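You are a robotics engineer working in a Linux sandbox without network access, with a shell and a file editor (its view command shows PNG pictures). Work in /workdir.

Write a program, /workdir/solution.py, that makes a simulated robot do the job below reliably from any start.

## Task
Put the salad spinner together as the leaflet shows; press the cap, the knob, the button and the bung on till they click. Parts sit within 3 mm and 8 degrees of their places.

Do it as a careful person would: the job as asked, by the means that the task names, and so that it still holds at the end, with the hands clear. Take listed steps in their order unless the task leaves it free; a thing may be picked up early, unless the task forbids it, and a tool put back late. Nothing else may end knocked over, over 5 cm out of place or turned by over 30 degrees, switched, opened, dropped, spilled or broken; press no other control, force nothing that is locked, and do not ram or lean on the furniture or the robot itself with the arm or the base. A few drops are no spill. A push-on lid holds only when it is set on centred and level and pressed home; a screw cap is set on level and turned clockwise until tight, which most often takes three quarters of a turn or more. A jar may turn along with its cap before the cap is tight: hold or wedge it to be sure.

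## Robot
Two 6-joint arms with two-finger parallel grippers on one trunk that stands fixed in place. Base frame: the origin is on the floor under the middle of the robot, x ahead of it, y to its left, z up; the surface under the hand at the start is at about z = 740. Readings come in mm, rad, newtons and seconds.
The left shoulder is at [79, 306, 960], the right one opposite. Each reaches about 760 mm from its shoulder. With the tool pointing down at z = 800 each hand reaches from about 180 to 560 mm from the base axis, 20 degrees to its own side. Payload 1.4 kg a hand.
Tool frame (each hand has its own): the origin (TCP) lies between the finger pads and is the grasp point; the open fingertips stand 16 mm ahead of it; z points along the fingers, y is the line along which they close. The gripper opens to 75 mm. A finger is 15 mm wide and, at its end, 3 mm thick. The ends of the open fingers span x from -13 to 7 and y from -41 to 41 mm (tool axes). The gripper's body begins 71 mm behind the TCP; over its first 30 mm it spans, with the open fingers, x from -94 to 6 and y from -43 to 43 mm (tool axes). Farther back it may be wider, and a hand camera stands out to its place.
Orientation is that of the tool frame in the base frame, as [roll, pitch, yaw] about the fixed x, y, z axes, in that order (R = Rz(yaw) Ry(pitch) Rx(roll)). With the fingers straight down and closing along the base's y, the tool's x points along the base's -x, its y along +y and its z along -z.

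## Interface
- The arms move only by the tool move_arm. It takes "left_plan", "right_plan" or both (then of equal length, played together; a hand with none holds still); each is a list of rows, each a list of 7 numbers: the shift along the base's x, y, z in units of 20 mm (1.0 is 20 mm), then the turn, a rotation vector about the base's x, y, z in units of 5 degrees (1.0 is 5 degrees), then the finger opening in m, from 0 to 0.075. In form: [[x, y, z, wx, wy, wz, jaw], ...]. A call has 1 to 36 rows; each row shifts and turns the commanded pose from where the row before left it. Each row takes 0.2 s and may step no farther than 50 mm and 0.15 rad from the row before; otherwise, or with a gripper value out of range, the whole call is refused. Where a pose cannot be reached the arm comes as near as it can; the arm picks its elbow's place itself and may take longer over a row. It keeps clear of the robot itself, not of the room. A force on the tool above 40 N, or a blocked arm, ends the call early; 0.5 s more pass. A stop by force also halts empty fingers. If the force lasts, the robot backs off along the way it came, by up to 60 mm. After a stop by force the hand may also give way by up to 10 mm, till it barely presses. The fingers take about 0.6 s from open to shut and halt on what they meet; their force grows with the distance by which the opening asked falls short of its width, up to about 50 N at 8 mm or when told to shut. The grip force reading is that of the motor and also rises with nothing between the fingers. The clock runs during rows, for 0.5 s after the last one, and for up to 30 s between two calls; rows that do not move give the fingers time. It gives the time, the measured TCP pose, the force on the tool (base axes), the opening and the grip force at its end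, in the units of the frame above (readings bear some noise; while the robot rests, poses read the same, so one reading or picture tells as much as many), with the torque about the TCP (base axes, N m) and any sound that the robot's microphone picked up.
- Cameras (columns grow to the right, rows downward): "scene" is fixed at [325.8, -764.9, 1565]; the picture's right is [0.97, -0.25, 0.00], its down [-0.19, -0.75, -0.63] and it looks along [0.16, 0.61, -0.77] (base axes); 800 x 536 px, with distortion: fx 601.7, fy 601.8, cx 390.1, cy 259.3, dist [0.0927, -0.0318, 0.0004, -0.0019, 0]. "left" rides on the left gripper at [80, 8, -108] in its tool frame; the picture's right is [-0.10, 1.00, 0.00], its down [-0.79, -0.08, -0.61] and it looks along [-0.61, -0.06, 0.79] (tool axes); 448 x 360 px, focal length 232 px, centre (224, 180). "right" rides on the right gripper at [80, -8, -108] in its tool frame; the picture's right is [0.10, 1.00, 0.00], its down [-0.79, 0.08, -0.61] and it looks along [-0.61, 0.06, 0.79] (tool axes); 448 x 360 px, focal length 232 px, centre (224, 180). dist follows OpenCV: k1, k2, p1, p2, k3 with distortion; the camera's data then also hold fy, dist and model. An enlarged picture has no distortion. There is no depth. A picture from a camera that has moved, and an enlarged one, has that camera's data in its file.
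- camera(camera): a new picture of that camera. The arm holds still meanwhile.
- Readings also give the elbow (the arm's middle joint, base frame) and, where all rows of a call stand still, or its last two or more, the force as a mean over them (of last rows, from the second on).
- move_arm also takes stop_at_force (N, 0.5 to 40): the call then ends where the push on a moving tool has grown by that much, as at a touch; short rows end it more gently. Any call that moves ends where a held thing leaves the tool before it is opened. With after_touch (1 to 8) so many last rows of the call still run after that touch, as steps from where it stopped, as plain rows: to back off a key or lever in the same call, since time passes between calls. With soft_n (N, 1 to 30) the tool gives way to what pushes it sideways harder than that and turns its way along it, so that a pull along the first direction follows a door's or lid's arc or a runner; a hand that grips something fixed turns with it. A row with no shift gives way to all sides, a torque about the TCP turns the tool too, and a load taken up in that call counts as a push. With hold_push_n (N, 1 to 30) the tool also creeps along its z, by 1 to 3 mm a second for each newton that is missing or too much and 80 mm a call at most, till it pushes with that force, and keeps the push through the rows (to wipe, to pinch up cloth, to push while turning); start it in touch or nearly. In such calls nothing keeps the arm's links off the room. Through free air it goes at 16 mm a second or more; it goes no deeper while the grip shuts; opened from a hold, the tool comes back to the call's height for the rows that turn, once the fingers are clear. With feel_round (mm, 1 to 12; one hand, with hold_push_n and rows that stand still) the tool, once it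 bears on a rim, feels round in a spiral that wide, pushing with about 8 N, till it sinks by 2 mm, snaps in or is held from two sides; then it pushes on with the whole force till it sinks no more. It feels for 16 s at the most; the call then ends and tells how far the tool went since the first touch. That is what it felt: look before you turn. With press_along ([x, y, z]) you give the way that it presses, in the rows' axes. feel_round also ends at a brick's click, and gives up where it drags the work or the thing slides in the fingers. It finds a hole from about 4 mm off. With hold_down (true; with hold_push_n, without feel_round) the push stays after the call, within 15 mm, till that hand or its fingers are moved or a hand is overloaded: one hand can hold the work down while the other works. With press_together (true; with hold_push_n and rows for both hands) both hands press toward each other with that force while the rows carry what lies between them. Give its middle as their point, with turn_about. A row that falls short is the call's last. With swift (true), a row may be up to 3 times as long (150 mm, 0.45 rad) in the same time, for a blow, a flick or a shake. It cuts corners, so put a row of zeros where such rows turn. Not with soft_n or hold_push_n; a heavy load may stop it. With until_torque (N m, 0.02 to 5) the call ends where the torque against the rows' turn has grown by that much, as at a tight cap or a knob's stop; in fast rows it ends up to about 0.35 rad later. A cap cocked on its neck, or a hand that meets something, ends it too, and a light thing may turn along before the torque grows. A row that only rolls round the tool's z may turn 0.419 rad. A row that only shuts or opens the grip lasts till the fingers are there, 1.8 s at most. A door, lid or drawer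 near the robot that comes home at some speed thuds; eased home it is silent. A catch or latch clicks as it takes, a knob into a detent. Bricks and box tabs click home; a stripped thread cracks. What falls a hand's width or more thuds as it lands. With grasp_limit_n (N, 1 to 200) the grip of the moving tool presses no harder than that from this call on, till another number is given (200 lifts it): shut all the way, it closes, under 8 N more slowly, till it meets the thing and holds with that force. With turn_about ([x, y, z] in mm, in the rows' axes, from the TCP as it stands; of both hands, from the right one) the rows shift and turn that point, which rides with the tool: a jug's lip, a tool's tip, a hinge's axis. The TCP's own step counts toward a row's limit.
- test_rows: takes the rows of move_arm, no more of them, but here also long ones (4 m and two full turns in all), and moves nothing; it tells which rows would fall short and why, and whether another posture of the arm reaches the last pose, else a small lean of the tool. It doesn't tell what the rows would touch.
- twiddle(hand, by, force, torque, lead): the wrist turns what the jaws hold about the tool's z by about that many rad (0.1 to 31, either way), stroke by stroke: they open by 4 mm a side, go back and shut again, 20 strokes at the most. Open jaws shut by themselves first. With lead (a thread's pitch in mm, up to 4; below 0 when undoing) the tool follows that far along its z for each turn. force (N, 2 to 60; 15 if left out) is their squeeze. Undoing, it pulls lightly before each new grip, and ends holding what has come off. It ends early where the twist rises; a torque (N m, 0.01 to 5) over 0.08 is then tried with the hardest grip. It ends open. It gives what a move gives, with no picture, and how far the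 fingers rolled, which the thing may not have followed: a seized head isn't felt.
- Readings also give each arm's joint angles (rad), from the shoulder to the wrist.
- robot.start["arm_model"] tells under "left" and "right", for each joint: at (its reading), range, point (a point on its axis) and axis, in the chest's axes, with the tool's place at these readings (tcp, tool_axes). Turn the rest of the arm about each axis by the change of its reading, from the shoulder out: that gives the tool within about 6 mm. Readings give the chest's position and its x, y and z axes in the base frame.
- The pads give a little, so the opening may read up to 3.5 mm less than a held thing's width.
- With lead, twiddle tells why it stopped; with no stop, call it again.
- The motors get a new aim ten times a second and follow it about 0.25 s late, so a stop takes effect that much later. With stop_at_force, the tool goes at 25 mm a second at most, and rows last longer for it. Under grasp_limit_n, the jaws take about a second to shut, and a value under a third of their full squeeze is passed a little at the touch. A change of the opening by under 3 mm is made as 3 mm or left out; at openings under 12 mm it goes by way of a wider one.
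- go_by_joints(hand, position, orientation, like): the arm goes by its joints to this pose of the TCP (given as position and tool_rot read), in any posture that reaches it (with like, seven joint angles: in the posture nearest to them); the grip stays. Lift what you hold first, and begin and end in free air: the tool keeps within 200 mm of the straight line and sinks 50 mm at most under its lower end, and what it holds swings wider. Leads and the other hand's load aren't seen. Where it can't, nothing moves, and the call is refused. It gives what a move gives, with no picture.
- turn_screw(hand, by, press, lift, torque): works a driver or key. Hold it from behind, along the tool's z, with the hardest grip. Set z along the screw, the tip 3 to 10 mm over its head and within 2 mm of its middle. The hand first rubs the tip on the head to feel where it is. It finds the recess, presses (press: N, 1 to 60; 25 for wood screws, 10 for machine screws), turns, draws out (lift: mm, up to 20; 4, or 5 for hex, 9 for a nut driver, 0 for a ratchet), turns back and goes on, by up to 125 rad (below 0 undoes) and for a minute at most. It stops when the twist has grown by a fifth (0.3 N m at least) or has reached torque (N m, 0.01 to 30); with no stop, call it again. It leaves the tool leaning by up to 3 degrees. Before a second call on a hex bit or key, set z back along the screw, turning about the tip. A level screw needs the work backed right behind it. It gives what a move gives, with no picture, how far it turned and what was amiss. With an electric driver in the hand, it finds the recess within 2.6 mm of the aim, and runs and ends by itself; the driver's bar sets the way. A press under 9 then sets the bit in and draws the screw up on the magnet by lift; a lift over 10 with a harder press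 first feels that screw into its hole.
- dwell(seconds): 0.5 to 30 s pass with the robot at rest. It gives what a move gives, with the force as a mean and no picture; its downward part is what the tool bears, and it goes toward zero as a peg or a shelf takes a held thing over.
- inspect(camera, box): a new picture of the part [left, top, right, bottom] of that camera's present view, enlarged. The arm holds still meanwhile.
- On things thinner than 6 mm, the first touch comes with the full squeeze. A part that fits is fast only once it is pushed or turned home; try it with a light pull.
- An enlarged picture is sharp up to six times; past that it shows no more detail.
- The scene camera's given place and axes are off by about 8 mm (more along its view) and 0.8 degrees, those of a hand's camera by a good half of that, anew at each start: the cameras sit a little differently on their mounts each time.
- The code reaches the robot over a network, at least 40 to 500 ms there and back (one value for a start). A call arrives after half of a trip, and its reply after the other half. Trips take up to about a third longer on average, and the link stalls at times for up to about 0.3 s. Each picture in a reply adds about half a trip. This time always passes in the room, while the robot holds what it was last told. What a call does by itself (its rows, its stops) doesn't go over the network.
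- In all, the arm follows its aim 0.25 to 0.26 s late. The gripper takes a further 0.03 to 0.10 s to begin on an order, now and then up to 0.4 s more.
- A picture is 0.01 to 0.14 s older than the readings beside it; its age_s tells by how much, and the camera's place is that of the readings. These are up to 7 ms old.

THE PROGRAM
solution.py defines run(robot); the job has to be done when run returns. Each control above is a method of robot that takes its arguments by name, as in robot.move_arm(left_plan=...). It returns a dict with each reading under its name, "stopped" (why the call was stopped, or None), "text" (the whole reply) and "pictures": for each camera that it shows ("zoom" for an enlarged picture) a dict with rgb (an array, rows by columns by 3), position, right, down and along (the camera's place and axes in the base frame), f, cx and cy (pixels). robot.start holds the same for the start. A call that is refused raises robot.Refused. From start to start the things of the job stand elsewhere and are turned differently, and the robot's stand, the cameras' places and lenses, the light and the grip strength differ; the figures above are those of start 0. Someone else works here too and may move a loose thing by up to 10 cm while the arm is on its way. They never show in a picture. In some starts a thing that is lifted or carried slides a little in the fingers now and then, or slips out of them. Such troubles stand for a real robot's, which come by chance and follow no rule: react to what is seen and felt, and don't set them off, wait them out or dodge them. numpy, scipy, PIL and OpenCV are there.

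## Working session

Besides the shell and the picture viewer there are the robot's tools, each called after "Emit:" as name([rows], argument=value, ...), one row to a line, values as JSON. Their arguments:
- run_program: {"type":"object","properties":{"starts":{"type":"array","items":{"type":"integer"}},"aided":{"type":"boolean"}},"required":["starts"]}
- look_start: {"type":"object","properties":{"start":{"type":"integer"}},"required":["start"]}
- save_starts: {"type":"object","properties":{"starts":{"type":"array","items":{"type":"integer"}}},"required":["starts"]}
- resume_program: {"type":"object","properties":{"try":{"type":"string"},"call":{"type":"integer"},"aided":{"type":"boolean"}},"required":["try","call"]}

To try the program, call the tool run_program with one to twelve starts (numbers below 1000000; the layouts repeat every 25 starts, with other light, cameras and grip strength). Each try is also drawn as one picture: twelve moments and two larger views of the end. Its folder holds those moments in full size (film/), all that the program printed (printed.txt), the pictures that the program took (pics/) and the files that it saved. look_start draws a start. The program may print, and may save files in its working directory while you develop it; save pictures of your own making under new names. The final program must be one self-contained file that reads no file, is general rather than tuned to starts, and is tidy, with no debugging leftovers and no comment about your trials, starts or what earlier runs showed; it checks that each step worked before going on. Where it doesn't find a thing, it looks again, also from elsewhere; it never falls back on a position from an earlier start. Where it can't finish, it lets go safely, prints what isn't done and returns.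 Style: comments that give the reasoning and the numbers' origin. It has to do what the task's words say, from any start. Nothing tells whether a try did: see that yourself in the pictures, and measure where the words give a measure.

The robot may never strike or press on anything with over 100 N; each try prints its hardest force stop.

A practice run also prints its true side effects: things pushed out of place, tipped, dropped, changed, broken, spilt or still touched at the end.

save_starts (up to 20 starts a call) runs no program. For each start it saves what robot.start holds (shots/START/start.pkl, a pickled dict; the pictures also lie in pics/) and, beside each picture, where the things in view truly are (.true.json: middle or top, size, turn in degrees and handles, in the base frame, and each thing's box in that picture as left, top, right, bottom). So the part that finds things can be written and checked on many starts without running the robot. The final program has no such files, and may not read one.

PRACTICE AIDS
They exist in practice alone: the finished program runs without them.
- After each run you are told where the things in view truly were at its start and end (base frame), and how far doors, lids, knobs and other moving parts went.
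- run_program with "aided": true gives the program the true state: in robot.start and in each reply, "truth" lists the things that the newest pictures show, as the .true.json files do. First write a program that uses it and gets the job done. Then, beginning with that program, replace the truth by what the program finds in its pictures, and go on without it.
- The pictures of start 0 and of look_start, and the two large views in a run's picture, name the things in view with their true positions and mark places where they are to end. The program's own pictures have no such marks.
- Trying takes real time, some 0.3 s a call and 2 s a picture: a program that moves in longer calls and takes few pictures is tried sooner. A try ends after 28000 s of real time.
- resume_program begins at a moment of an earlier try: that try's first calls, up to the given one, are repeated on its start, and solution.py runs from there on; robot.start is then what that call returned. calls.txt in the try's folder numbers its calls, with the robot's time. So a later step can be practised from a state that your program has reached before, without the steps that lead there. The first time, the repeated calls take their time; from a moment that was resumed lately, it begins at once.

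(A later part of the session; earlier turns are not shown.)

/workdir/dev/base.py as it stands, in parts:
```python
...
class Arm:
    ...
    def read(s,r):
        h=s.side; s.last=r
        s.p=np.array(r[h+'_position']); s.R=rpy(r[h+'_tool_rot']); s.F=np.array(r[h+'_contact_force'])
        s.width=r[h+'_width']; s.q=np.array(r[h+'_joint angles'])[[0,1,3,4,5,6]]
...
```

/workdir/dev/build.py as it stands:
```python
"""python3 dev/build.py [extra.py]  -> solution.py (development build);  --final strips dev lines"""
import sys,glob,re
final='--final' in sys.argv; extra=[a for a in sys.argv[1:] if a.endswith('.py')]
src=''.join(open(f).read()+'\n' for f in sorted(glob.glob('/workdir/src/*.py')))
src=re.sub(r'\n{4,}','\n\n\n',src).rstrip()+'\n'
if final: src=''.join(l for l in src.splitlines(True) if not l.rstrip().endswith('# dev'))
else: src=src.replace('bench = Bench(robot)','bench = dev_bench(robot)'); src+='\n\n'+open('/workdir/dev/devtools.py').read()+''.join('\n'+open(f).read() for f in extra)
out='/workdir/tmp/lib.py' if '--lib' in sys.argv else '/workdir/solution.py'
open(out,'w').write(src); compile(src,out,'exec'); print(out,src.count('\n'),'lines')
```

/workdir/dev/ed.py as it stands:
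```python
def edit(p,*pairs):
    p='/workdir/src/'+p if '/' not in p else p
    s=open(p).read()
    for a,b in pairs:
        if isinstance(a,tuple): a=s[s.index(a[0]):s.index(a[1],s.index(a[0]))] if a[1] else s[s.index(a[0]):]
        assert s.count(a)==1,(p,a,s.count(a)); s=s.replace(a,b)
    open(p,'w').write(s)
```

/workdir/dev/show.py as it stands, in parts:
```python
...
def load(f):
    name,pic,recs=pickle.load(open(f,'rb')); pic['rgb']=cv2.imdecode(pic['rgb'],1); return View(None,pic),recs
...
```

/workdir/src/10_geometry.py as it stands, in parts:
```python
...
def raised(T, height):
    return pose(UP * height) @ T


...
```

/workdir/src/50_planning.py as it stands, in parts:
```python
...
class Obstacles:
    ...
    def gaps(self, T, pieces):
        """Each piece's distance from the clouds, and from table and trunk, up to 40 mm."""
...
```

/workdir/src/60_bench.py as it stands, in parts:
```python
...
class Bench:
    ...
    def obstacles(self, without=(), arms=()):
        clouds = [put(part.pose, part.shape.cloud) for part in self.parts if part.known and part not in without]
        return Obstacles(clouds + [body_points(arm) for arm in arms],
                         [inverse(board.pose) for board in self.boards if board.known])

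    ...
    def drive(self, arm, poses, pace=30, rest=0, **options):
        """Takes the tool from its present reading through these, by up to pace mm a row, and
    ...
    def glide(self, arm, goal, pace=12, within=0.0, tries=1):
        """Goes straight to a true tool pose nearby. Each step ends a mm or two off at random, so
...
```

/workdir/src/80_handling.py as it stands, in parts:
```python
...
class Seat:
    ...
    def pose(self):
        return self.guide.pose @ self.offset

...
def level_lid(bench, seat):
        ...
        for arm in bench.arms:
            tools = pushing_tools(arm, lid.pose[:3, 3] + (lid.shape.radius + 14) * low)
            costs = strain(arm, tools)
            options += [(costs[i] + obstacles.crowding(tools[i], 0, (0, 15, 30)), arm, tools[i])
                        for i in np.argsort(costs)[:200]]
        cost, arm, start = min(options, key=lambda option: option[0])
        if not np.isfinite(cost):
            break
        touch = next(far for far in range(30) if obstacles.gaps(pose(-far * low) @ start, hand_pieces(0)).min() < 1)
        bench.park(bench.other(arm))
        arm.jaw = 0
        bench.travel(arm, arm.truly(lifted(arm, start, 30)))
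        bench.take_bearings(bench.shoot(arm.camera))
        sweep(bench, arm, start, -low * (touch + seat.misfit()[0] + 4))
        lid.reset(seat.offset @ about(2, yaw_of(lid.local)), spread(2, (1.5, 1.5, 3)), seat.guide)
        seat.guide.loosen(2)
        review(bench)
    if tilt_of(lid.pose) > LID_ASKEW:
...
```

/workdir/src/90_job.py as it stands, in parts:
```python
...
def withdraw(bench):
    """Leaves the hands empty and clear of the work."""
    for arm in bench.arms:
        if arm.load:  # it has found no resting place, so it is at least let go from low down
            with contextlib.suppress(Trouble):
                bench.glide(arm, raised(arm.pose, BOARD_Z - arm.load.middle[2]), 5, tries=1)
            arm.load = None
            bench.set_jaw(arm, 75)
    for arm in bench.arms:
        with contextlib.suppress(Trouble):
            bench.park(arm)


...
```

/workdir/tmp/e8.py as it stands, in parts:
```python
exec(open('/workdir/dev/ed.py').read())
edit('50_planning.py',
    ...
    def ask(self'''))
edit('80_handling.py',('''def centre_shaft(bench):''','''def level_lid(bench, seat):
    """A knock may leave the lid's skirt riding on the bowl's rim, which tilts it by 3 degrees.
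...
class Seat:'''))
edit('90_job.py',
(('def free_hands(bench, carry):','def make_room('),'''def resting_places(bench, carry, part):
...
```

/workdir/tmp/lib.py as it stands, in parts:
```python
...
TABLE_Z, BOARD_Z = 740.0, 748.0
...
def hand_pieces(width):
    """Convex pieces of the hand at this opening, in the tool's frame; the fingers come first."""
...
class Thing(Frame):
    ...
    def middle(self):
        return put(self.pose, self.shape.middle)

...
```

Emit:
resume_program(try="028_start106", call=959, aided=true)

```text
start 106: the program ran to its end; ended at 1204 s after 101 calls; force stops 0; side effects: none; picture: runs/031_start106/film.png
truly, at the start (base frame, mm): spinner bowl middle [458.0, -10.0, 790.0], turned -90.0 degrees; spinner basket middle [536.0, 330.0, 787.0], turned -90.0 degrees; drive plate middle [380.0, 206.0, 785.0], turned -90.0 degrees; spinner lid middle [520.0, -333.0, 761.0], turned -90.0 degrees; small gear middle [570.0, -186.0, 757.0], turned -138.0 degrees; planet gear middle [523.0, -178.0, 757.0], turned -90.0 degrees; planet gear middle [366.0, -141.0, 757.0], turned -73.0 degrees; planet gear middle [284.0, -264.0, 755.0], turned -167.0 degrees; crank wheel middle [350.0, -363.0, 768.0], turned -90.0 degrees; spacer collar middle [378.0, -229.0, 752.0], turned 126.0 degrees; brake plunger middle [543.0, 107.0, 751.0], turned 161.0 degrees; centre cap middle [325.0, -200.0, 755.0], turned 147.0 degrees; crank knob middle [632.0, 69.0, 751.0], turned -28.0 degrees; brake button middle [390.0, 375.0, 759.0], turned 119.0 degrees; bung middle [336.0, 340.0, 759.0], turned 132.0 degrees; gear board middle [458.0, -288.0, 744.0], turned -90.0 degrees
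truly, at the end (base frame, mm): spinner bowl middle [454.0, -10.0, 790.0], turned -92.0 degrees; spinner lid middle [454.0, -8.0, 846.0], turned -93.0 degrees; crank wheel middle [454.0, -8.0, 864.0], turned -142.0 degrees; spacer collar middle [454.0, -8.0, 885.0], turned -160.0 degrees; centre cap middle [454.0, -8.0, 898.0], turned 178.0 degrees; crank knob middle [428.0, -29.0, 894.0], turned -13.0 degrees; brake button middle [458.0, 65.0, 861.0], turned 36.0 degrees; bung middle [451.0, -81.0, 858.0], turned 40.0 degrees; checked napkin middle [387.0, -571.0, 765.0], its own corners [[368.0, -631.0, 741.0], [470.0, -560.0, 742.0], [446.0, -631.0, 787.0], [294.0, -585.0, 741.0]], 17% lying open
The lid is askew.
The salad spinner is put together.
```

```bash
cd /workdir && cat dev/lg.sh; grep -E "=====|TROUBLE|hindr|WORK|ENTRY|CAUGHT|SHOVE|EXAMINE|MET|END|heard|stopped" runs/031_start106/log.txt | cut -c1-200; grep -n "move" runs/031_start106/log.txt | tail -32 | cut -c1-190
```

```text
#!/bin/bash
# lg.sh run from to [width]: log lines by call number
d=$(ls -d /workdir/runs/$1* | tail -1); awk -v a=$2 -v b=$3 '{n=substr($1,2)+0; if(n>=a&&n<=b) print}' $d/log.txt | sed -E 's/^\[([0-9]+) [^]]*\]/\1/; s/ +/ /g; s/\[ /[/g; s/ \]/]/g; s/([0-9]\.[0-9])[0-9]/\1/g; s/ $//' | cut -c1-${4:-170}
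[959 0s r1] ===== bung  left from [334. 344. 760.] t0 lean 30>28 w 12.6 drop 0.0 cost 2.2/2.2
[1020 1156s r163] move l 2 [-0.05  0.09 -3.03] -> [450.9 -91.9 877.4] F [-3.2  2.5 11.8] w 11.5 60.3  heard: snap stops so far: 1, the hardest at 41 N
[1058 1196s r228] END wheel True [ 0.16 -0.53  0.65]
[1058 1196s r228] END cap True [0.04 0.06 0.23]
[1058 1196s r228] END knob True [ 0.02 -0.11  0.12]
[1058 1196s r228] END button True [0.24 0.35 0.08]
[1058 1196s r228] END bung True [0.22 0.02 0.78]
[1058 1196s r228] END lid tilt 0.21225551741663173 [1.35 0.8  0.77]
88:[1002 1142s r112] move l 2 [-0.23  0.43 -1.58] -> [449.4 -92.4 887. ] F [ 3.8 -3.3  1.5] w 11.5 60.1  stops so far: 1, the hardest at 41 N
90:[1003 1143s r116] move l 2 [-0.    0.21 -0.79] -> [449.3 -92.4 886.7] F [ 3.5 -3.8  2.4] w 11.5 60.1  stops so far: 1, the hardest at 41 N
92:[1004 1144s r119] move l 2 [-0.22  0.43 -0.73] -> [448.7 -92.4 886.2] F [ 3.5 -3.5  2.4] w 11.5 60.2  stops so far: 1, the hardest at 41 N
94:[1005 1145s r122] move l 2 [ 0.25  0.08 -1.27] -> [449.3 -92.1 885.9] F [ 0.5 -0.4  1.1] w 11.5 60.5  stops so far: 1, the hardest at 41 N
96:[1006 1146s r127] move l 2 [-0.05  0.42 -0.99] -> [449.9 -91.4 885.2] F [ 2.5 -2.3  4.3] w 11.5 60.0  stops so far: 1, the hardest at 41 N
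98:[1007 1147s r131] move l 3 [-0.87  5.03 -5.  ] -> [449.6 -92.3 884.6] F [-1.7  0.6  3.2] w 11.5 60.2  stops so far: 1, the hardest at 41 N
100:[1008 1148s r136] move l 3 [ 2.87 -2.64  1.62] -> [449.9 -92.1 884.1] F [ 1.4 -2.5  6.8] w 11.5 60.0  stops so far: 1, the hardest at 41 N
102:[1009 1149s r139] move l 2 [-0.58  0.23 -1.13] -> [449.6 -92.3 884. ] F [ 0.6 -1.6  6.8] w 11.5 60.4  stops so far: 1, the hardest at 41 N
104:[1010 1150s r143] move l 2 [-0.45  0.47 -1.49] -> [450.  -91.8 883.7] F [ 0.6 -1.9  7.3] w 11.5 59.8  stops so far: 1, the hardest at 41 N
113:[1014 1152s r149] move l 2 [-0.05  0.09 -2.  ] -> [450.1 -91.7 883.1] F [ 0.  -0.6  8.5] w 11.5 59.6  stops so far: 1, the hardest at 41 N
115:[1015 1153s r153] move l 3 [-3.01  3.17 -5.12] -> [450.6 -91.3 881.7] F [-5.2  4.1  9.2] w 11.5 60.0  stops so far: 1, the hardest at 41 N
117:[1016 1154s r156] move l 3 [ 2.67 -2.76 -1.27] -> [450.6 -92.2 880.2] F [-3.4  3.7 10.6] w 11.5 59.8  stops so far: 1, the hardest at 41 N
126:[1020 1156s r163] move l 2 [-0.05  0.09 -3.03] -> [450.9 -91.9 877.4] F [-3.2  2.5 11.8] w 11.5 60.3  heard: snap stops so far: 1, the hardest at 41 N
128:[1021 1157s r167] move l 4 [-2.28  2.35  7.1 ] -> [451.  -91.8 879.1] F [-4.2  3.5  0.6] w 11.5 60.4  stops so far: 1, the hardest at 41 N
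129:[1022 1159s r171] move l 2 [0. 0. 0.] -> [450.8 -92.2 879.6] F [ 1.3 -1.   1.1] w 20.5 0.1  stops so far: 1, the hardest at 41 N
130:[1023 1160s r171] move l 3 [ 1.76  0.56 23.91] -> [451.1 -88.4 899. ] F [-3.3  3.7 -1.3] w 20.5 0.1  stops so far: 1, the hardest at 41 N
138:[1026 1160s r173] spent {'test_rows': (4, 6), 'move_arm': (36, 143), 'camera': (3, 1), 'inspect': (24, 16)} cpu 7
140:[1028 1168s r178] move l 30 [-369.05  657.19  107.49] -> [  80.3  569.2 1004.7] F [0.5 2.8 1.1] w 20.5 0.1  stops so far: 1, the hardest at 41 N
141:[1030 1171s r181] move r 9 [ -1.4  174.87  80.13] -> [385.6 -48.  998.4] F [-1.3 -1.1 -1. ] w 74.7 0.1  stops so far: 1, the hardest at 41 N
155:[1036 1177s r189] move r 9 [  83.12  -71.57 -121.18] -> [ 467.1 -121.9  876.5] F [1.1 0.4 1.4] w 0.0 46.1  stops so far: 1, the hardest at 41 N
161:[1038 1178s r191] move r 4 [ -1.43  -3.59 -23.  ] -> [ 465.3 -124.4  855.9] F [ 0.6 -0.2  0.8] w 0.0 45.4  stops so far: 1, the hardest at 41 N
162:[1039 1180s r192] move r 4 [-0.52  0.92 -8.81] -> [ 464.3 -124.4  845.4] F [-4.4 -1.5  0. ] w 0.0 45.6  stops so far: 1, the hardest at 41 N
163:[1040 1181s r192] move r 3 [-4.23  1.78  2.71] -> [ 463.7 -123.2  846.9] F [0.3 1.1 0.7] w 0.0 45.8  stops so far: 1, the hardest at 41 N
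164:[1041 1182s r193] move r 4 [4.5  8.15 0.25] -> [ 465.3 -116.3  847.8] F [-3.9 -1.8 -0.1] w 0.0 45.7  stops so far: 1, the hardest at 41 N
165:[1042 1184s r194] move r 4 [-5.65  1.56 -0.69] -> [ 462.6 -112.2  847.6] F [-4.6 -1.7 -0.8] w 0.0 45.1  stops so far: 1, the hardest at 41 N
166:[1043 1185s r197] move r 3 [ 0.29  6.06 -0.3 ] -> [ 463.  -108.9  847.6] F [-1.  -2.4  1.1] w 0.0 45.8  stops so far: 1, the hardest at 41 N
167:[1044 1186s r201] move r 3 [-1.21 -4.29  5.1 ] -> [ 461.6 -111.5  847.9] F [ 1.9  0.5 -1.2] w 0.0 46.1  stops so far: 1, the hardest at 41 N
168:[1045 1188s r205] move r 6 [ 0.42 -0.14 35.43] -> [ 460.9 -111.2  883.3] F [ 0.7  0.5 -1. ] w 0.0 45.8  stops so far: 1, the hardest at 41 N
169:[1046 1189s r210] move r 2 [0. 0. 0.] -> [ 459.7 -116.   884.5] F [ 3.3 -1.8  0.8] w 59.8 0.1  stops so far: 1, the hardest at 41 N
170:[1048 1193s r220] move r 13 [-59.   187.27  40.44] -> [398.7  74.2 927.6] F [1.2 0.3 1.6] w 74.7 0.1  stops so far: 1, the hardest at 41 N
184:[1054 1196s r225] move r 2 [-8.23 -5.76  0.68] -> [393.9  73.3 926.8] F [ 2.1  2.9 -0.6] w 74.7 0.1  stops so far: 1, the hardest at 41 N
228:[1060 1204s r233] move r 30 [-314.19 -650.24   80.69] -> [  76.5 -576.7 1007. ] F [-0.1 -3.3  1.6] w 74.7 0.0  stops so far: 1, the hardest at 41 N
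```

View /workdir/runs/031_start106/film.png

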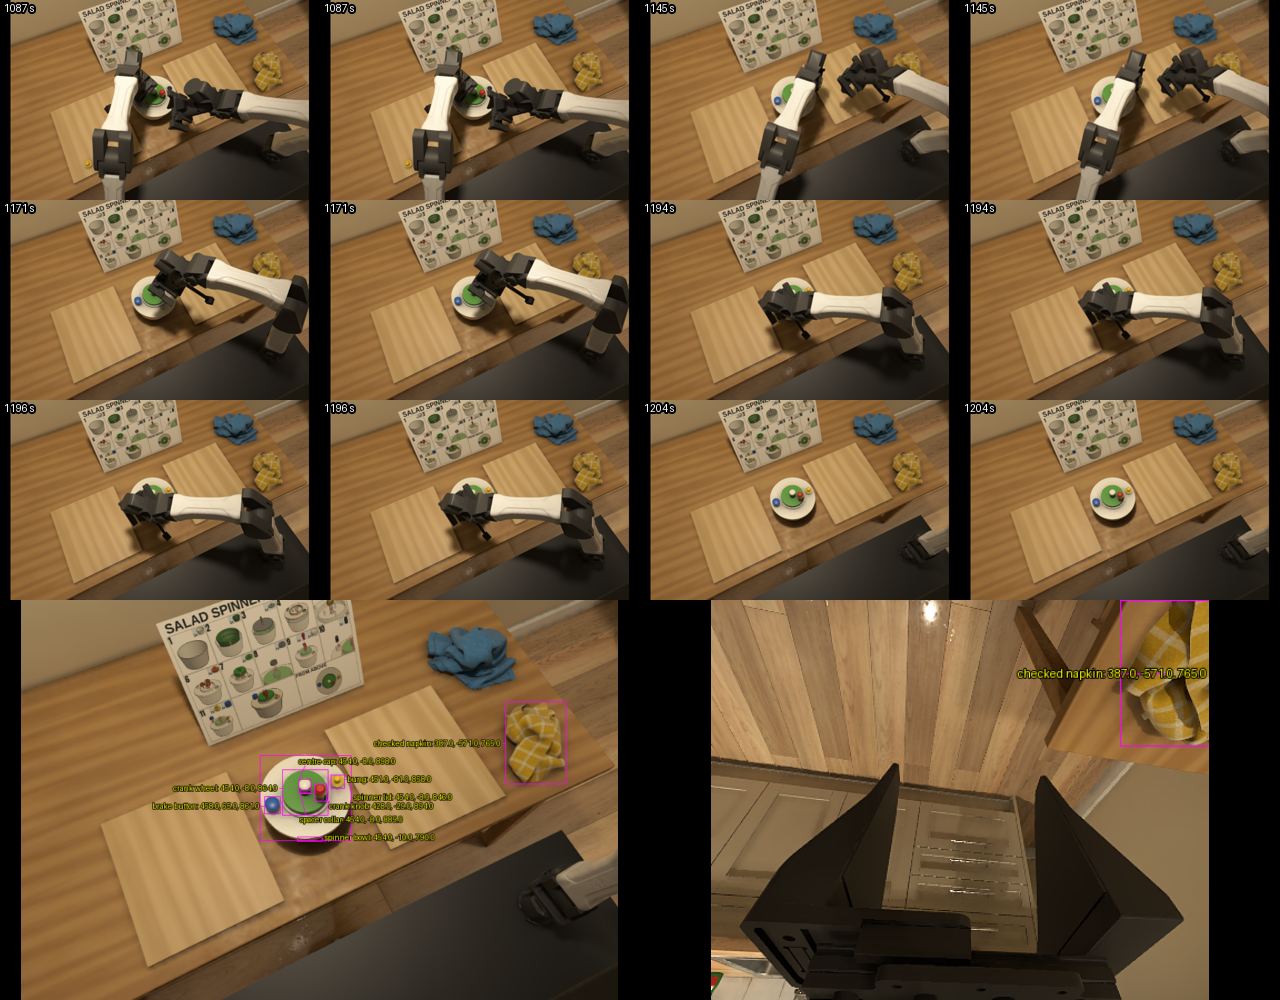

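```bash
cd /workdir && grep -n "total" src/50_planning.py && python3 - <<'E'
exec(open('/workdir/dev/ed.py').read())
edit('90_job.py',('''        if arm.load:  # it has found no resting place, so it is at least let go from low down
            with contextlib.suppress(Trouble):
                bench.glide(arm, raised(arm.pose, BOARD_Z - arm.load.middle[2]), 5, tries=1)
''','''        if arm.load:  # it has found no resting place, so it is lowered till it touches what lies below
            with contextlib.suppress(Trouble):
                bench.drive(arm, [raised(arm.read, TABLE_Z - arm.load.middle[2])], 12, stop_at_force=15)
'''))
edit('80_handling.py',('''        touch = next(far for far in range(30) if obstacles.gaps(pose(-far * low) @ start, hand_pieces(0)).min() < 1)
''','''        touch = sum(obstacles.gaps(pose(-far * low) @ start, hand_pieces(0)).min() > 1 for far in range(20))
'''))
E
cat src/50_planning.py
```

```text
242:    total, detour = best.cost, 6  # putting a part by is worth avoiding, but not at any price
243:    if total > detour + 5:
245:            first = Carry(arms, part.kind, source, rest, total - detour - 2)
246:            second = first and Carry(arms, part.kind, rest, target, total - detour - first.cost, yaw)
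248:                best, total = first, first.cost + second.cost + detour
249:    best.total = total

# ======================================================================================
# Choosing grips, postures and paths
# ======================================================================================

TRUNK_X, TRUNK_TOP = 190.0, 975.0  # test_rows finds the robot's own trunk in the way short of these
SPINS = about(2, np.arange(0, 360, 10) * DEG)
# The least gap of each piece of the hand from other things, and from the table. The farther a
# piece is from the fingertips, the less exactly its place is known.
LEAST_ROOM = np.array([[0.5, 2, 0.5, 2, 3, 3, 3, 3], [0.5] * 8])


def strain(arm, T):
    """The cost of the arm's posture at each tool pose; infinite out of reach."""
    q = arm.joints(T)
    room = np.minimum(q - JOINT_LOW, JOINT_HIGH - q).min(-1)
    cost = 0.06 / (np.maximum(room, 0) + 0.03) + 0.15 * q[..., 5] ** 2 + 0.5 * q[..., 4] ** 2
    return np.where(room > 0.04, cost, np.inf)


def body_points(arm):
    """Points all over a hand and along its forearm."""
    points = [(a + b) / 2 for piece in hand_pieces(round(arm.width))
              for a, b in itertools.combinations_with_replacement(piece.corners, 2)]
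    _, _, elbow, wrist, *_ = links_at(arm.side, arm.q)
    # The robot keeps its arms farther apart than their shapes call for.
    star = np.r_[np.eye(3), -np.eye(3)]
    hand = put(arm.pose, points)[:, None] + 22 * star[np.arange(len(points)) % 6, None]
    forearm = np.linspace(elbow[:3, 3], wrist[:3, 3], 8)[:, None] + 65 * star
    return np.r_[hand.reshape(-1, 3), forearm.reshape(-1, 3)]


class Obstacles:
    """What a hand has to keep clear of: clouds of points, the table with its boards, the trunk."""

    def __init__(self, clouds, boards=None):
        self.points, self.boards = np.vstack([np.zeros((0, 3)), *clouds]), boards

    def floor(self, points):
        z = np.full(len(points), TABLE_Z if self.boards else BOARD_Z)
        for board in self.boards:
            z[np.all(np.abs(put(board, points)[:, :2]) < BOARD_HALF + 2, axis=1)] = BOARD_Z
        return z

    def gaps(self, T, pieces):
        """Each piece's distance from the clouds, and from table and trunk, up to 40 mm."""
        points = (self.points - T[:3, 3]) @ T[:3, :3]
        points = points[np.abs(points - [0, 0, -90]).max(1) < 240]
        gaps = np.full((2, len(pieces)), 40.0)
        for i, piece in enumerate(pieces):
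            offset = points - piece.middle
            near = points[np.einsum("ni,ni->n", offset, offset) < (piece.size + 25) ** 2]
            gaps[0, i] = piece.distance(near).min(initial=40)
            if self.boards is not None:
                corners = put(T, piece.corners)
                below = corners[:, 2] - (self.floor(corners) if corners[:, 2].min() < BOARD_Z + 25 else BOARD_Z)
                trunk = np.maximum(corners[:, 0] - np.interp(corners[:, 2], [800, 880], [TRUNK_X - 30, TRUNK_X]),
                                   corners[:, 2] - TRUNK_TOP)
                gaps[1, i] = min(below.min() - piece.pad, trunk.min(), 40)
        return gaps

    def crowding(self, T, width, lifts=(0,)):
        """The cost of how near the hand comes to things at T and above it; infinite if it touches."""
        gaps = np.full((2, 8), 40.0)
        for lift in lifts:
            gaps = np.minimum(gaps, self.gaps(raised(T, lift), hand_pieces(round(width))))
            if np.any(gaps < LEAST_ROOM):
                return np.inf
        gaps[1, :4] += 5  # the fingertips are meant to come near the table
        blind = self.gaps(T, [SIGHT])[0, 0] < 0
        return 2 * np.exp(-gaps[:, :4] / 2.5).sum() + 2 * np.exp(-gaps[:, 4:] / 6).sum() + 1.5 * blind


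class Grip:
    """A way to hold a part: the tool's poses in the part's frame, one for each spin about its axis."""

    def __init__(self, kind, hold, width, cost):
        self.kind, self.holds, self.width, self.cost = kind, SPINS @ hold, width, cost

    def free(self):
        """At which spins the hand stays clear of the part itself, from open to nearly shut."""
        own, holds = Obstacles([SHAPES[self.kind].cloud]), self.holds[:None if self.kind in LEAFLET_YAW else 1]
        widest = 8 if self.kind in LEAFLET_YAW else LEAST_GAP  # well away from the sockets and pins
        return np.resize([all(own.gaps(hold, hand_pieces(round(self.width + 2 * gap))).min() > least
                              for gap, least in ((widest, 0.4), (2, 0))) for hold in holds], len(SPINS))


LEAST_GAP = 4.5  # between each opened finger and the part
LEAFLET_YAW = {"lid": -90 * DEG, "wheel": -140 * DEG}  # as seen "from above"; both spin freely
# Where a part can be held: (width, least height of the fingertips, top of that stretch, cost),
# and for a pinch on a wall, that wall's radius and flare.
HOLDS = {
    "bowl": [(3, 80, 100, 0, 84.8, 10.8 * DEG)],
    "basket": [(18, 8, 20, 0), (2.2, 60, 78, 3, 73.2, 11.6 * DEG)],
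    "plate": [(12, 42, 73, 0)],
    "lid": [(5, 12.5, 22, 0, 50.5, 0)],
    "sun": [(18.8, 12, 19, 0), (22, 2, 10, 2)],
    "planet": [(14, 11.8, 19, 0), (29, 2, 10, 0.7)],
    "wheel": [(24, 27, 37, 0)],
    "collar": [(22, 1.5, 9, 0)],
    "knob": [(22.8, 31, 44, 0)],
    "cap": [(24, 2, 12, 0)],
    "plunger": [(12, 13, 23, 0)],
    "button": [(30, 8, 20, 0)],
    "bung": [(12.6, 11, 22, 0), (29, 6, 9, 4)],
}


def hand_across(lean, depth):
    """A tool that leans by this much against the z axis, its fingertips at height 0, and the
    axis through the middle of the fingers' lowest `depth` mm."""
    hand = leaning(0, lean) @ pose(-PAD)
    corners = put(hand, [(6, 0, -20), (6, 0, 16)] + [(x, 0, z) for z, x, _ in FINGER[:2]])
    outline = np.linspace(corners[:-1], corners[1:], 60).reshape(-1, 3)
    tip = outline[outline[:, 2] < outline[:, 2].min() + depth / 2]
    return pose(-np.array([(tip[:, 0].min() + tip[:, 0].max()) / 2, 0, tip[:, 2].min()])) @ hand


@functools.cache
def grips_for(kind):
    """The fingers close square to the part's axis and lean by any angle; a lying part can
    also be taken by its two ends."""
    shape, grips = SHAPES[kind], []
    for width, low, top, cost, *wall in HOLDS[kind]:
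        holds = []
        for lean in range(-30, 51, 5) if shape.large else range(-45, 66, 5):  # from above, down to the least height
            hand = hand_across(lean * DEG, min(top - low, 11))
            holds += [(lean, 0, pose((0, radius, low)) @ about(0, -flare) @ hand)
                      for radius, flare in ((wall, np.negative(wall)) if wall else [(0, 0)])]
        if not shape.large:  # from the side or from below, with the pad's own point or a shallower one
            leans = [lean for lean in range(-180, 180, 5) if abs(lean) > 35 and (abs(lean) < 70 or lean % 10 == 0)]
            holds += [(lean, 0.5 + 0.6 * short, raised(leaning(0, lean * DEG), min(low + 6, (low + top) / 2))
                       @ pose(-PAD - UP * short)) for lean in leans for short in (0, 3)]
        grips += [Grip(kind, hold, width, cost + more + 0.5 * min(abs(lean / 45 - 0.3), 1.5) ** 2)
                  for lean, more, hold in holds]
    if not shape.large:
        grips += [Grip(kind, pose(shape.middle) @ about(0, np.pi / 2) @ pose(-PAD - UP * short), shape.height, 2 + 0.6 * short)
                  for short in (0, 3)]
    return grips


class Station:
    """A pose at which a part is picked up or set down, and what each grip costs there.

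    The hand has to be able to rise from it by `rise`, and may let go at any of `drops` above it.
    Grips that are like those of the `failed` carries cost more."""

    def __init__(self, T, obstacles, rise=25, drops=(0,), failed=()):
        self.pose, self.obstacles, self.rise, self.drops, self.failed = T, obstacles, rise, drops, failed
        self.bound, self.cost = functools.cache(self.bound), functools.cache(self.cost)

    def bound(self, arm, grip):
        """The cost of the arm's posture alone, at each spin."""
        tools = self.pose @ grip.holds
        alike = sum((tools * (carry.source.pose @ carry.take))[:, :3, :3].sum((1, 2)) > 1 + 2 * np.cos(25 * DEG)
                    for carry in self.failed if carry.arm is arm)
        return strain(arm, np.array([tools, raised(tools, self.rise)])).max(0) + 2 * alike

    def cost(self, arm, grip):
        """The whole cost at each spin, and the drop that it takes."""
        costs, drops = np.full(len(SPINS), np.inf), np.zeros(len(SPINS))
        for i in np.flatnonzero(np.isfinite(self.bound(arm, grip))):
            for drop in self.drops:
                cost = self.bound(arm, grip)[i] + 0.12 * drop
                if cost < costs[i]:
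                    cost += self.obstacles.crowding(self.pose @ grip.holds[i], grip.width + 2 * LEAST_GAP,
                                                    np.linspace(drop, max(self.rise, drop), 3))
                    if cost < costs[i]:
                        costs[i], drops[i] = cost, drop
        return costs, drops


class Carry:
    """The cheapest way for one hand to take a part from one station to another."""

    def __init__(self, arms, kind, source, target, limit=40.0, yaw=None):
        self.cost, self.arm, self.source, self.target = limit, None, source, target
        options = []
        for arm, grip in itertools.product(arms, grips_for(kind)):
            bound = grip.cost + source.bound(arm, grip).min()
            if bound < limit:
                options.append((bound + target.bound(arm, grip).min(), arm, grip))
        # A part whose yaw shows is turned as the leaflet has it, where that costs little.
        turns = yaw_of(target.pose) + (np.arange(len(SPINS)) - np.arange(len(SPINS))[:, None]) * 10 * DEG
        askew = 0 if yaw is None else 1.5 * np.minimum(np.abs(wrap(turns - yaw)), 2)
        for bound, arm, grip in sorted(options, key=lambda option: option[0]):
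            if bound >= self.cost:
                break
            if not grip.free.any():
                continue
            taking = np.where(grip.free, grip.cost + source.cost(arm, grip)[0], np.inf)
            if taking.min() + target.bound(arm, grip).min() < self.cost:
                setting, drops = target.cost(arm, grip)
                costs = taking[:, None] + setting + askew
                i, j = np.unravel_index(costs.argmin(), costs.shape)
                if costs[i, j] < self.cost:
                    self.cost, self.arm, self.grip, self.drop = costs[i, j], arm, grip, drops[j]
                    self.take, self.leave = grip.holds[i], grip.holds[j]

    def __bool__(self):
        return self.arm is not None


def free_spots(part, obstacles):
    """Level places on and between the boards where the part would stand clear of all else:
    rows of (x, y, z, the room left around it)."""
    corners = np.vstack([put(inverse(board), np.array(BOARD.lines)[:, 0]) for board in obstacles.boards])
    shape, spots = part.shape, []
    foot = norm(shape.cloud[shape.cloud[:, 2] < 9, :2]).max() if shape.large else shape.size
    ring = (foot + 4) * SPINS[::3, :3, 0]
    area = Convex([(x, y, z) for x, y, _ in corners for z in (0, 2000)])  # surely all table
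    others = cKDTree(obstacles.points)
    for x, y in itertools.product(*(np.arange(low, high, 15) for low, high in zip(corners.min(0)[:2], corners.max(0)))):
        levels = obstacles.floor(ring + (x, y, 0))
        if np.ptp(levels) == 0 and area.distance(ring + (x, y, 1000)).max() < 0.2 * foot:
            room = others.query(shape.cloud[::9] + (x, y, levels[0]), distance_upper_bound=70)[0].min()
            spots.append((x, y, levels[0], min(room, 70)))
    return np.array([spot for spot in spots if spot[3] > 8]).reshape(-1, 4)


def rests_for(part, obstacles):
    """A few stations at which the part can be put by to change the grip or the hand."""
    spots, rests = free_spots(part, obstacles), []
    for wanted in (330, 0), (400, 0), (400, 200), (400, -200), (380, 380), (380, -380), (500, 100), (500, -100):
        if not len(spots):
            break
        x, y, z, _ = spots[np.argmin(norm(spots[:, :2] - wanted) - 2.5 * spots[:, 3])]
        spots = spots[norm(spots[:, :2] - (x, y)) > 40]
        rests.append(pose((x, y, z)))
        if not part.shape.large and tilt_of(part.pose) > 55 * DEG:  # it may as well lie, along an arm's reach
            for side, head in itertools.product(ARM_BASE, (1, -1)):
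                rests.append(pose((x, y, z + part.shape.radius)) @ about(2, bearing_of(side, (x, y, z)))
                             @ about(1, head * np.pi / 2) @ pose(-part.shape.middle))
    return [Station(T, obstacles) for T in rests]


def plan_carry(arms, part, source, target):
    """The first carry on the cheapest way between two stations: straight there, or by way of a rest."""
    yaw = LEAFLET_YAW.get(part.kind)
    best = Carry(arms, part.kind, source, target, yaw=yaw)
    total, detour = best.cost, 6  # putting a part by is worth avoiding, but not at any price
    if total > detour + 5:
        for rest in rests_for(part, source.obstacles):
            first = Carry(arms, part.kind, source, rest, total - detour - 2)
            second = first and Carry(arms, part.kind, rest, target, total - detour - first.cost, yaw)
            if second:
                best, total = first, first.cost + second.cost + detour
    best.total = total
    return best


def awkwardness(places, size, obstacles):
    """A rough cost of picking up a part of this size at each place: it may be far off, behind
    something tall, beside another part or on a board's edge."""
    tall, every = (cKDTree(obstacles.points[obstacles.points[:, 2] > z, :2]) for z in (TABLE_Z + 45, 0))
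    costs = []
    for base in ARM_BASE.values():
        ways = (base - places)[:, :2]
        # To reach beyond 500 mm the hand has to lean, and lies along 200 mm of the way back to the shoulder.
        room = tall.query(places[:, None, :2] + unit(ways)[:, None] * np.arange(0, 201, 50)[:, None])[0].min(1)
        barred = np.maximum(110 - room, 0) * np.interp(norm(ways), (480, 600), (0.1, 1))
        costs.append((np.maximum(np.abs(norm(ways) - 430) - 130, 0) + barred) / 10)
    levels = np.array([obstacles.floor(places + (size + 6) * way) for way in SPINS[::4, :3, 0]])
    return np.min(costs, 0) + np.maximum(size + 25 - every.query(places[:, :2])[0], 0) / 4 + np.ptp(levels, axis=0) / 4


def pushing_tools(arm, point):
    """Tool poses in all attitudes that put the shut fingers' middle, 8 mm from their ends, at the point."""
    heading, lean, roll = np.radians(list(itertools.product(range(-60, 61, 15), range(0, 61, 10), range(-110, 111, 22)))).T
    tools = leaning(bearing_of(arm.side, point) + heading, lean) @ about(2, roll)
    tools[:, :3, 3] = point - tools[:, :3, :3] @ [-3, 0, 8]
    return tools


def plan_shove(arms, part, obstacles):
    """How the shut fingers best shove a small part to where it is handier: (arm, tool's start, shift).
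    Unlike a grip, that works with the hand rolled any way, its camera clear of the table and the spinner."""
    cloud, size, options = put(part.pose, part.shape.cloud), part.shape.size, []
    own, others, foot = Obstacles([cloud]), cKDTree(obstacles.points), cloud[:, 2].min()
    tips = np.vstack([piece.corners for piece in hand_pieces(0)[:4:2]])
    present = awkwardness(part.middle[None], size, obstacles)
    for arm in arms:
        tools = pushing_tools(arm, part.middle)
        tools[:, 2, 3] = foot + 3 - (tools[:, 2, :3] @ tips.T).min(1)  # the fingertips pass 3 mm above the ground
        for face in (1, 0, 0), (0, 1, 0.18), (0, -1, 0.18):  # the fingers' front edges and their two backs
            normals = tools[:, :3, :3] @ face
            ways = unit(normals * (1, 1, 0) + 1e-6)
            start = strain(arm, pose(-(size + 10) * ways) @ tools)
            for far in 35, 70:
                worse = awkwardness(part.middle + far * ways, size, obstacles) - present
                costs = np.maximum(start, strain(arm, pose(far * ways) @ tools)) + 5 * normals[:, 2] ** 2 + worse
                options += [(costs[i], arm, tools[i], ways[i], far) for i in
                            np.flatnonzero(np.isfinite(costs) & (worse < 1) & (np.abs(normals[:, 2] + 0.3) < 0.55))]
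    best, least = None, np.inf
    for cost, arm, tool, way, far in sorted(options, key=lambda option: option[0]):
        if cost >= least:
            break
        track = cloud[::7] + np.linspace(0.3, 1, 5)[:, None, None] * far * way
        # It cannot be shoved up onto a board, nor into another thing, nor towards the table's front edge.
        if (obstacles.floor(np.vstack(track)).max() > foot + 3 or others.query(track)[0].min() < 4
                or track[..., 0].min() < min(cloud[:, 0].min(), 330)):
            continue
        start = pose(-8 * way) @ tool
        while min(own.gaps(raised(start, z), hand_pieces(0)).min() for z in (0, 10, 25)) < 4:
            start = pose(-3 * way) @ start
        shift = (tool[:3, 3] - start[:3, 3]) + (far - 0.7 * size) * way
        stops = [pose(share * shift) @ start for share in (0, 0.5, 1)]
        cost += max(strain(arm, T) / 2 + obstacles.crowding(T, 0, (0, 15, 30)) for T in stops)
        if cost < least:
            best, least = (arm, start, shift), cost
    if not best:
        raise Trouble(f"the {part.name} is out of the hands' reach")
    DEV.note("SHOVE", part.name, part.middle, best[0].side, best[2], best[1][:3, 2], best[1][:3, 0], least)  # dev
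    return best


def lifted(arm, T, height):
    """The posture with the tool so far above T, or as near to that as the arm gets."""
    return np.clip(arm.joints(raised(T, height), 0.4), JOINT_LOW + 0.04, JOINT_HIGH - 0.04)


def path_to(arm, goal, obstacles):
    """Joint postures from here to the true tool pose goal: up, across and down, as low as is safe."""
    pieces = hand_pieces(round(arm.width if arm.load else arm.jaw))
    if arm.load:
        pieces = pieces + [Convex(put(arm.load.local, arm.load.shape.cloud[::5]), 2)]

    def gap(T):
        return obstacles.gaps(T, pieces).min()

    def beside(T):
        """A pose near T from which the hand can rise freely, in case something overhangs it."""
        def room(T):
            return min(gap(arm.truly(lifted(arm, T, z))) for z in range(0, 130, 25))
        shifts = [0 * UP, *(far * way for far in (15, 30, 55) for way in SPINS[::4, :3, 0])]
        return pose(max(shifts, key=lambda shift: min(room(pose(shift) @ T), 12) - norm(shift) / 15)) @ T

    options, least = [], min(0, gap(arm.pose) - 1)
    for sidestep in False, True:
        if max((gap for _, gap, _ in options), default=-np.inf) > min(6, gap(arm.pose) - 1, gap(goal) - 1):
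            break
        ends = [beside(T) if sidestep else T for T in (arm.pose, goal)]
        lowest = min(arm.pose[2, 3], goal[2, 3])
        for height in [0] + [z for z in (830, 870, 910, 950, 990, 1040, 1100) if z > lowest]:
            first, last = ([lifted(arm, T, z) for z in (0, height - T[2, 3])[not sidestep:] if z >= 0] for T in ends)
            path = np.vstack([np.linspace(a, b, int(np.abs(b - a).max() / 0.05) + 2)[1:]
                              for a, b in itertools.pairwise([arm.q, *first, *last[::-1], arm.joints(goal)])])
            poses = np.array([arm.pose] + [arm.truly(q) for q in path])
            lengths, gaps = norm(np.diff(poses[:, :3, 3], axis=0)), np.array([gap(T) for T in poses[1:]])
            if gaps.min() > least:
                options.append(((lengths + 2) @ (1 + 40 * np.exp(-gaps / 7)), gaps.min(), path))
                if gaps.min() > 25:
                    break
    if not options:
        raise Trouble(f"the {arm.side} hand has no free way there")
    return min(options, key=lambda option: option[0])[2]


def viewpoints(arm, points, obstacles, hidden_from, dip, besides):
    """The best few tool poses from which the arm's camera sees these points, looking down by about
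    `dip` and across the lines of sight `besides`; hidden_from(eye, points) tells which are covered."""
    middle, mount = points.mean(0), arm.camera.local[:3, 3]
    way = bearing_of(arm.side, middle)
    # The lines of sight pass over or between the open fingers.
    heading, lean, up, aside, far = np.array(list(itertools.product(
        range(-75, 76, 25), range(0, 80, 13), (18, 33), (-20, 0, 20), (210, 280, 360, 460)))).T
    tools = leaning(way + heading * DEG, lean * DEG)
    rays = (tools @ about(1, -up * DEG) @ about(0, aside * DEG))[:, :3, 2]
    eyes = middle - far[:, None] * rays
    tools[:, :3, 3] = eyes - tools[:, :3, :3] @ mount
    alike = np.max([np.abs(rays @ other) for other in besides] + [0 * far], axis=0)
    bounds = strain(arm, tools) + far / 200 + 4 * alike ** 2 + 8 * (rays[:, 2] + np.sin(dip)) ** 2
    bounds[tools[:, 2, 3] < TABLE_Z + 70] = np.inf
    found = []
    for i in np.argsort(bounds)[:250]:
        if bounds[i] > (found[5][0] if len(found) > 5 else 12):
            break
        gap = obstacles.gaps(tools[i], hand_pieces(75)).min()
        if gap > 20:
            found = sorted(found + [(bounds[i] + (40 - gap) / 15 + 7 * hidden_from(eyes[i], points).mean(), i)])
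    return [tools[i] for _, i in found[:6]]
```

```bash
cd /workdir && python3 - <<'E'
exec(open('/workdir/dev/ed.py').read())
edit('80_handling.py',('''        touch = sum(obstacles.gaps(pose(-far * low) @ start, hand_pieces(0)).min() > 1 for far in range(20))
''','''        touch = np.argmax([obstacles.gaps(pose(-far * low) @ start, hand_pieces(0)).min() < 1 for far in range(30)])
'''))
E
python3 dev/build.py && cp solution.py tmp/solution_032.py; df -h /workdir | tail -1
```

```text
/workdir/solution.py 2709 lines
/dev/vda        252G  6.9G   75G   9% /
```

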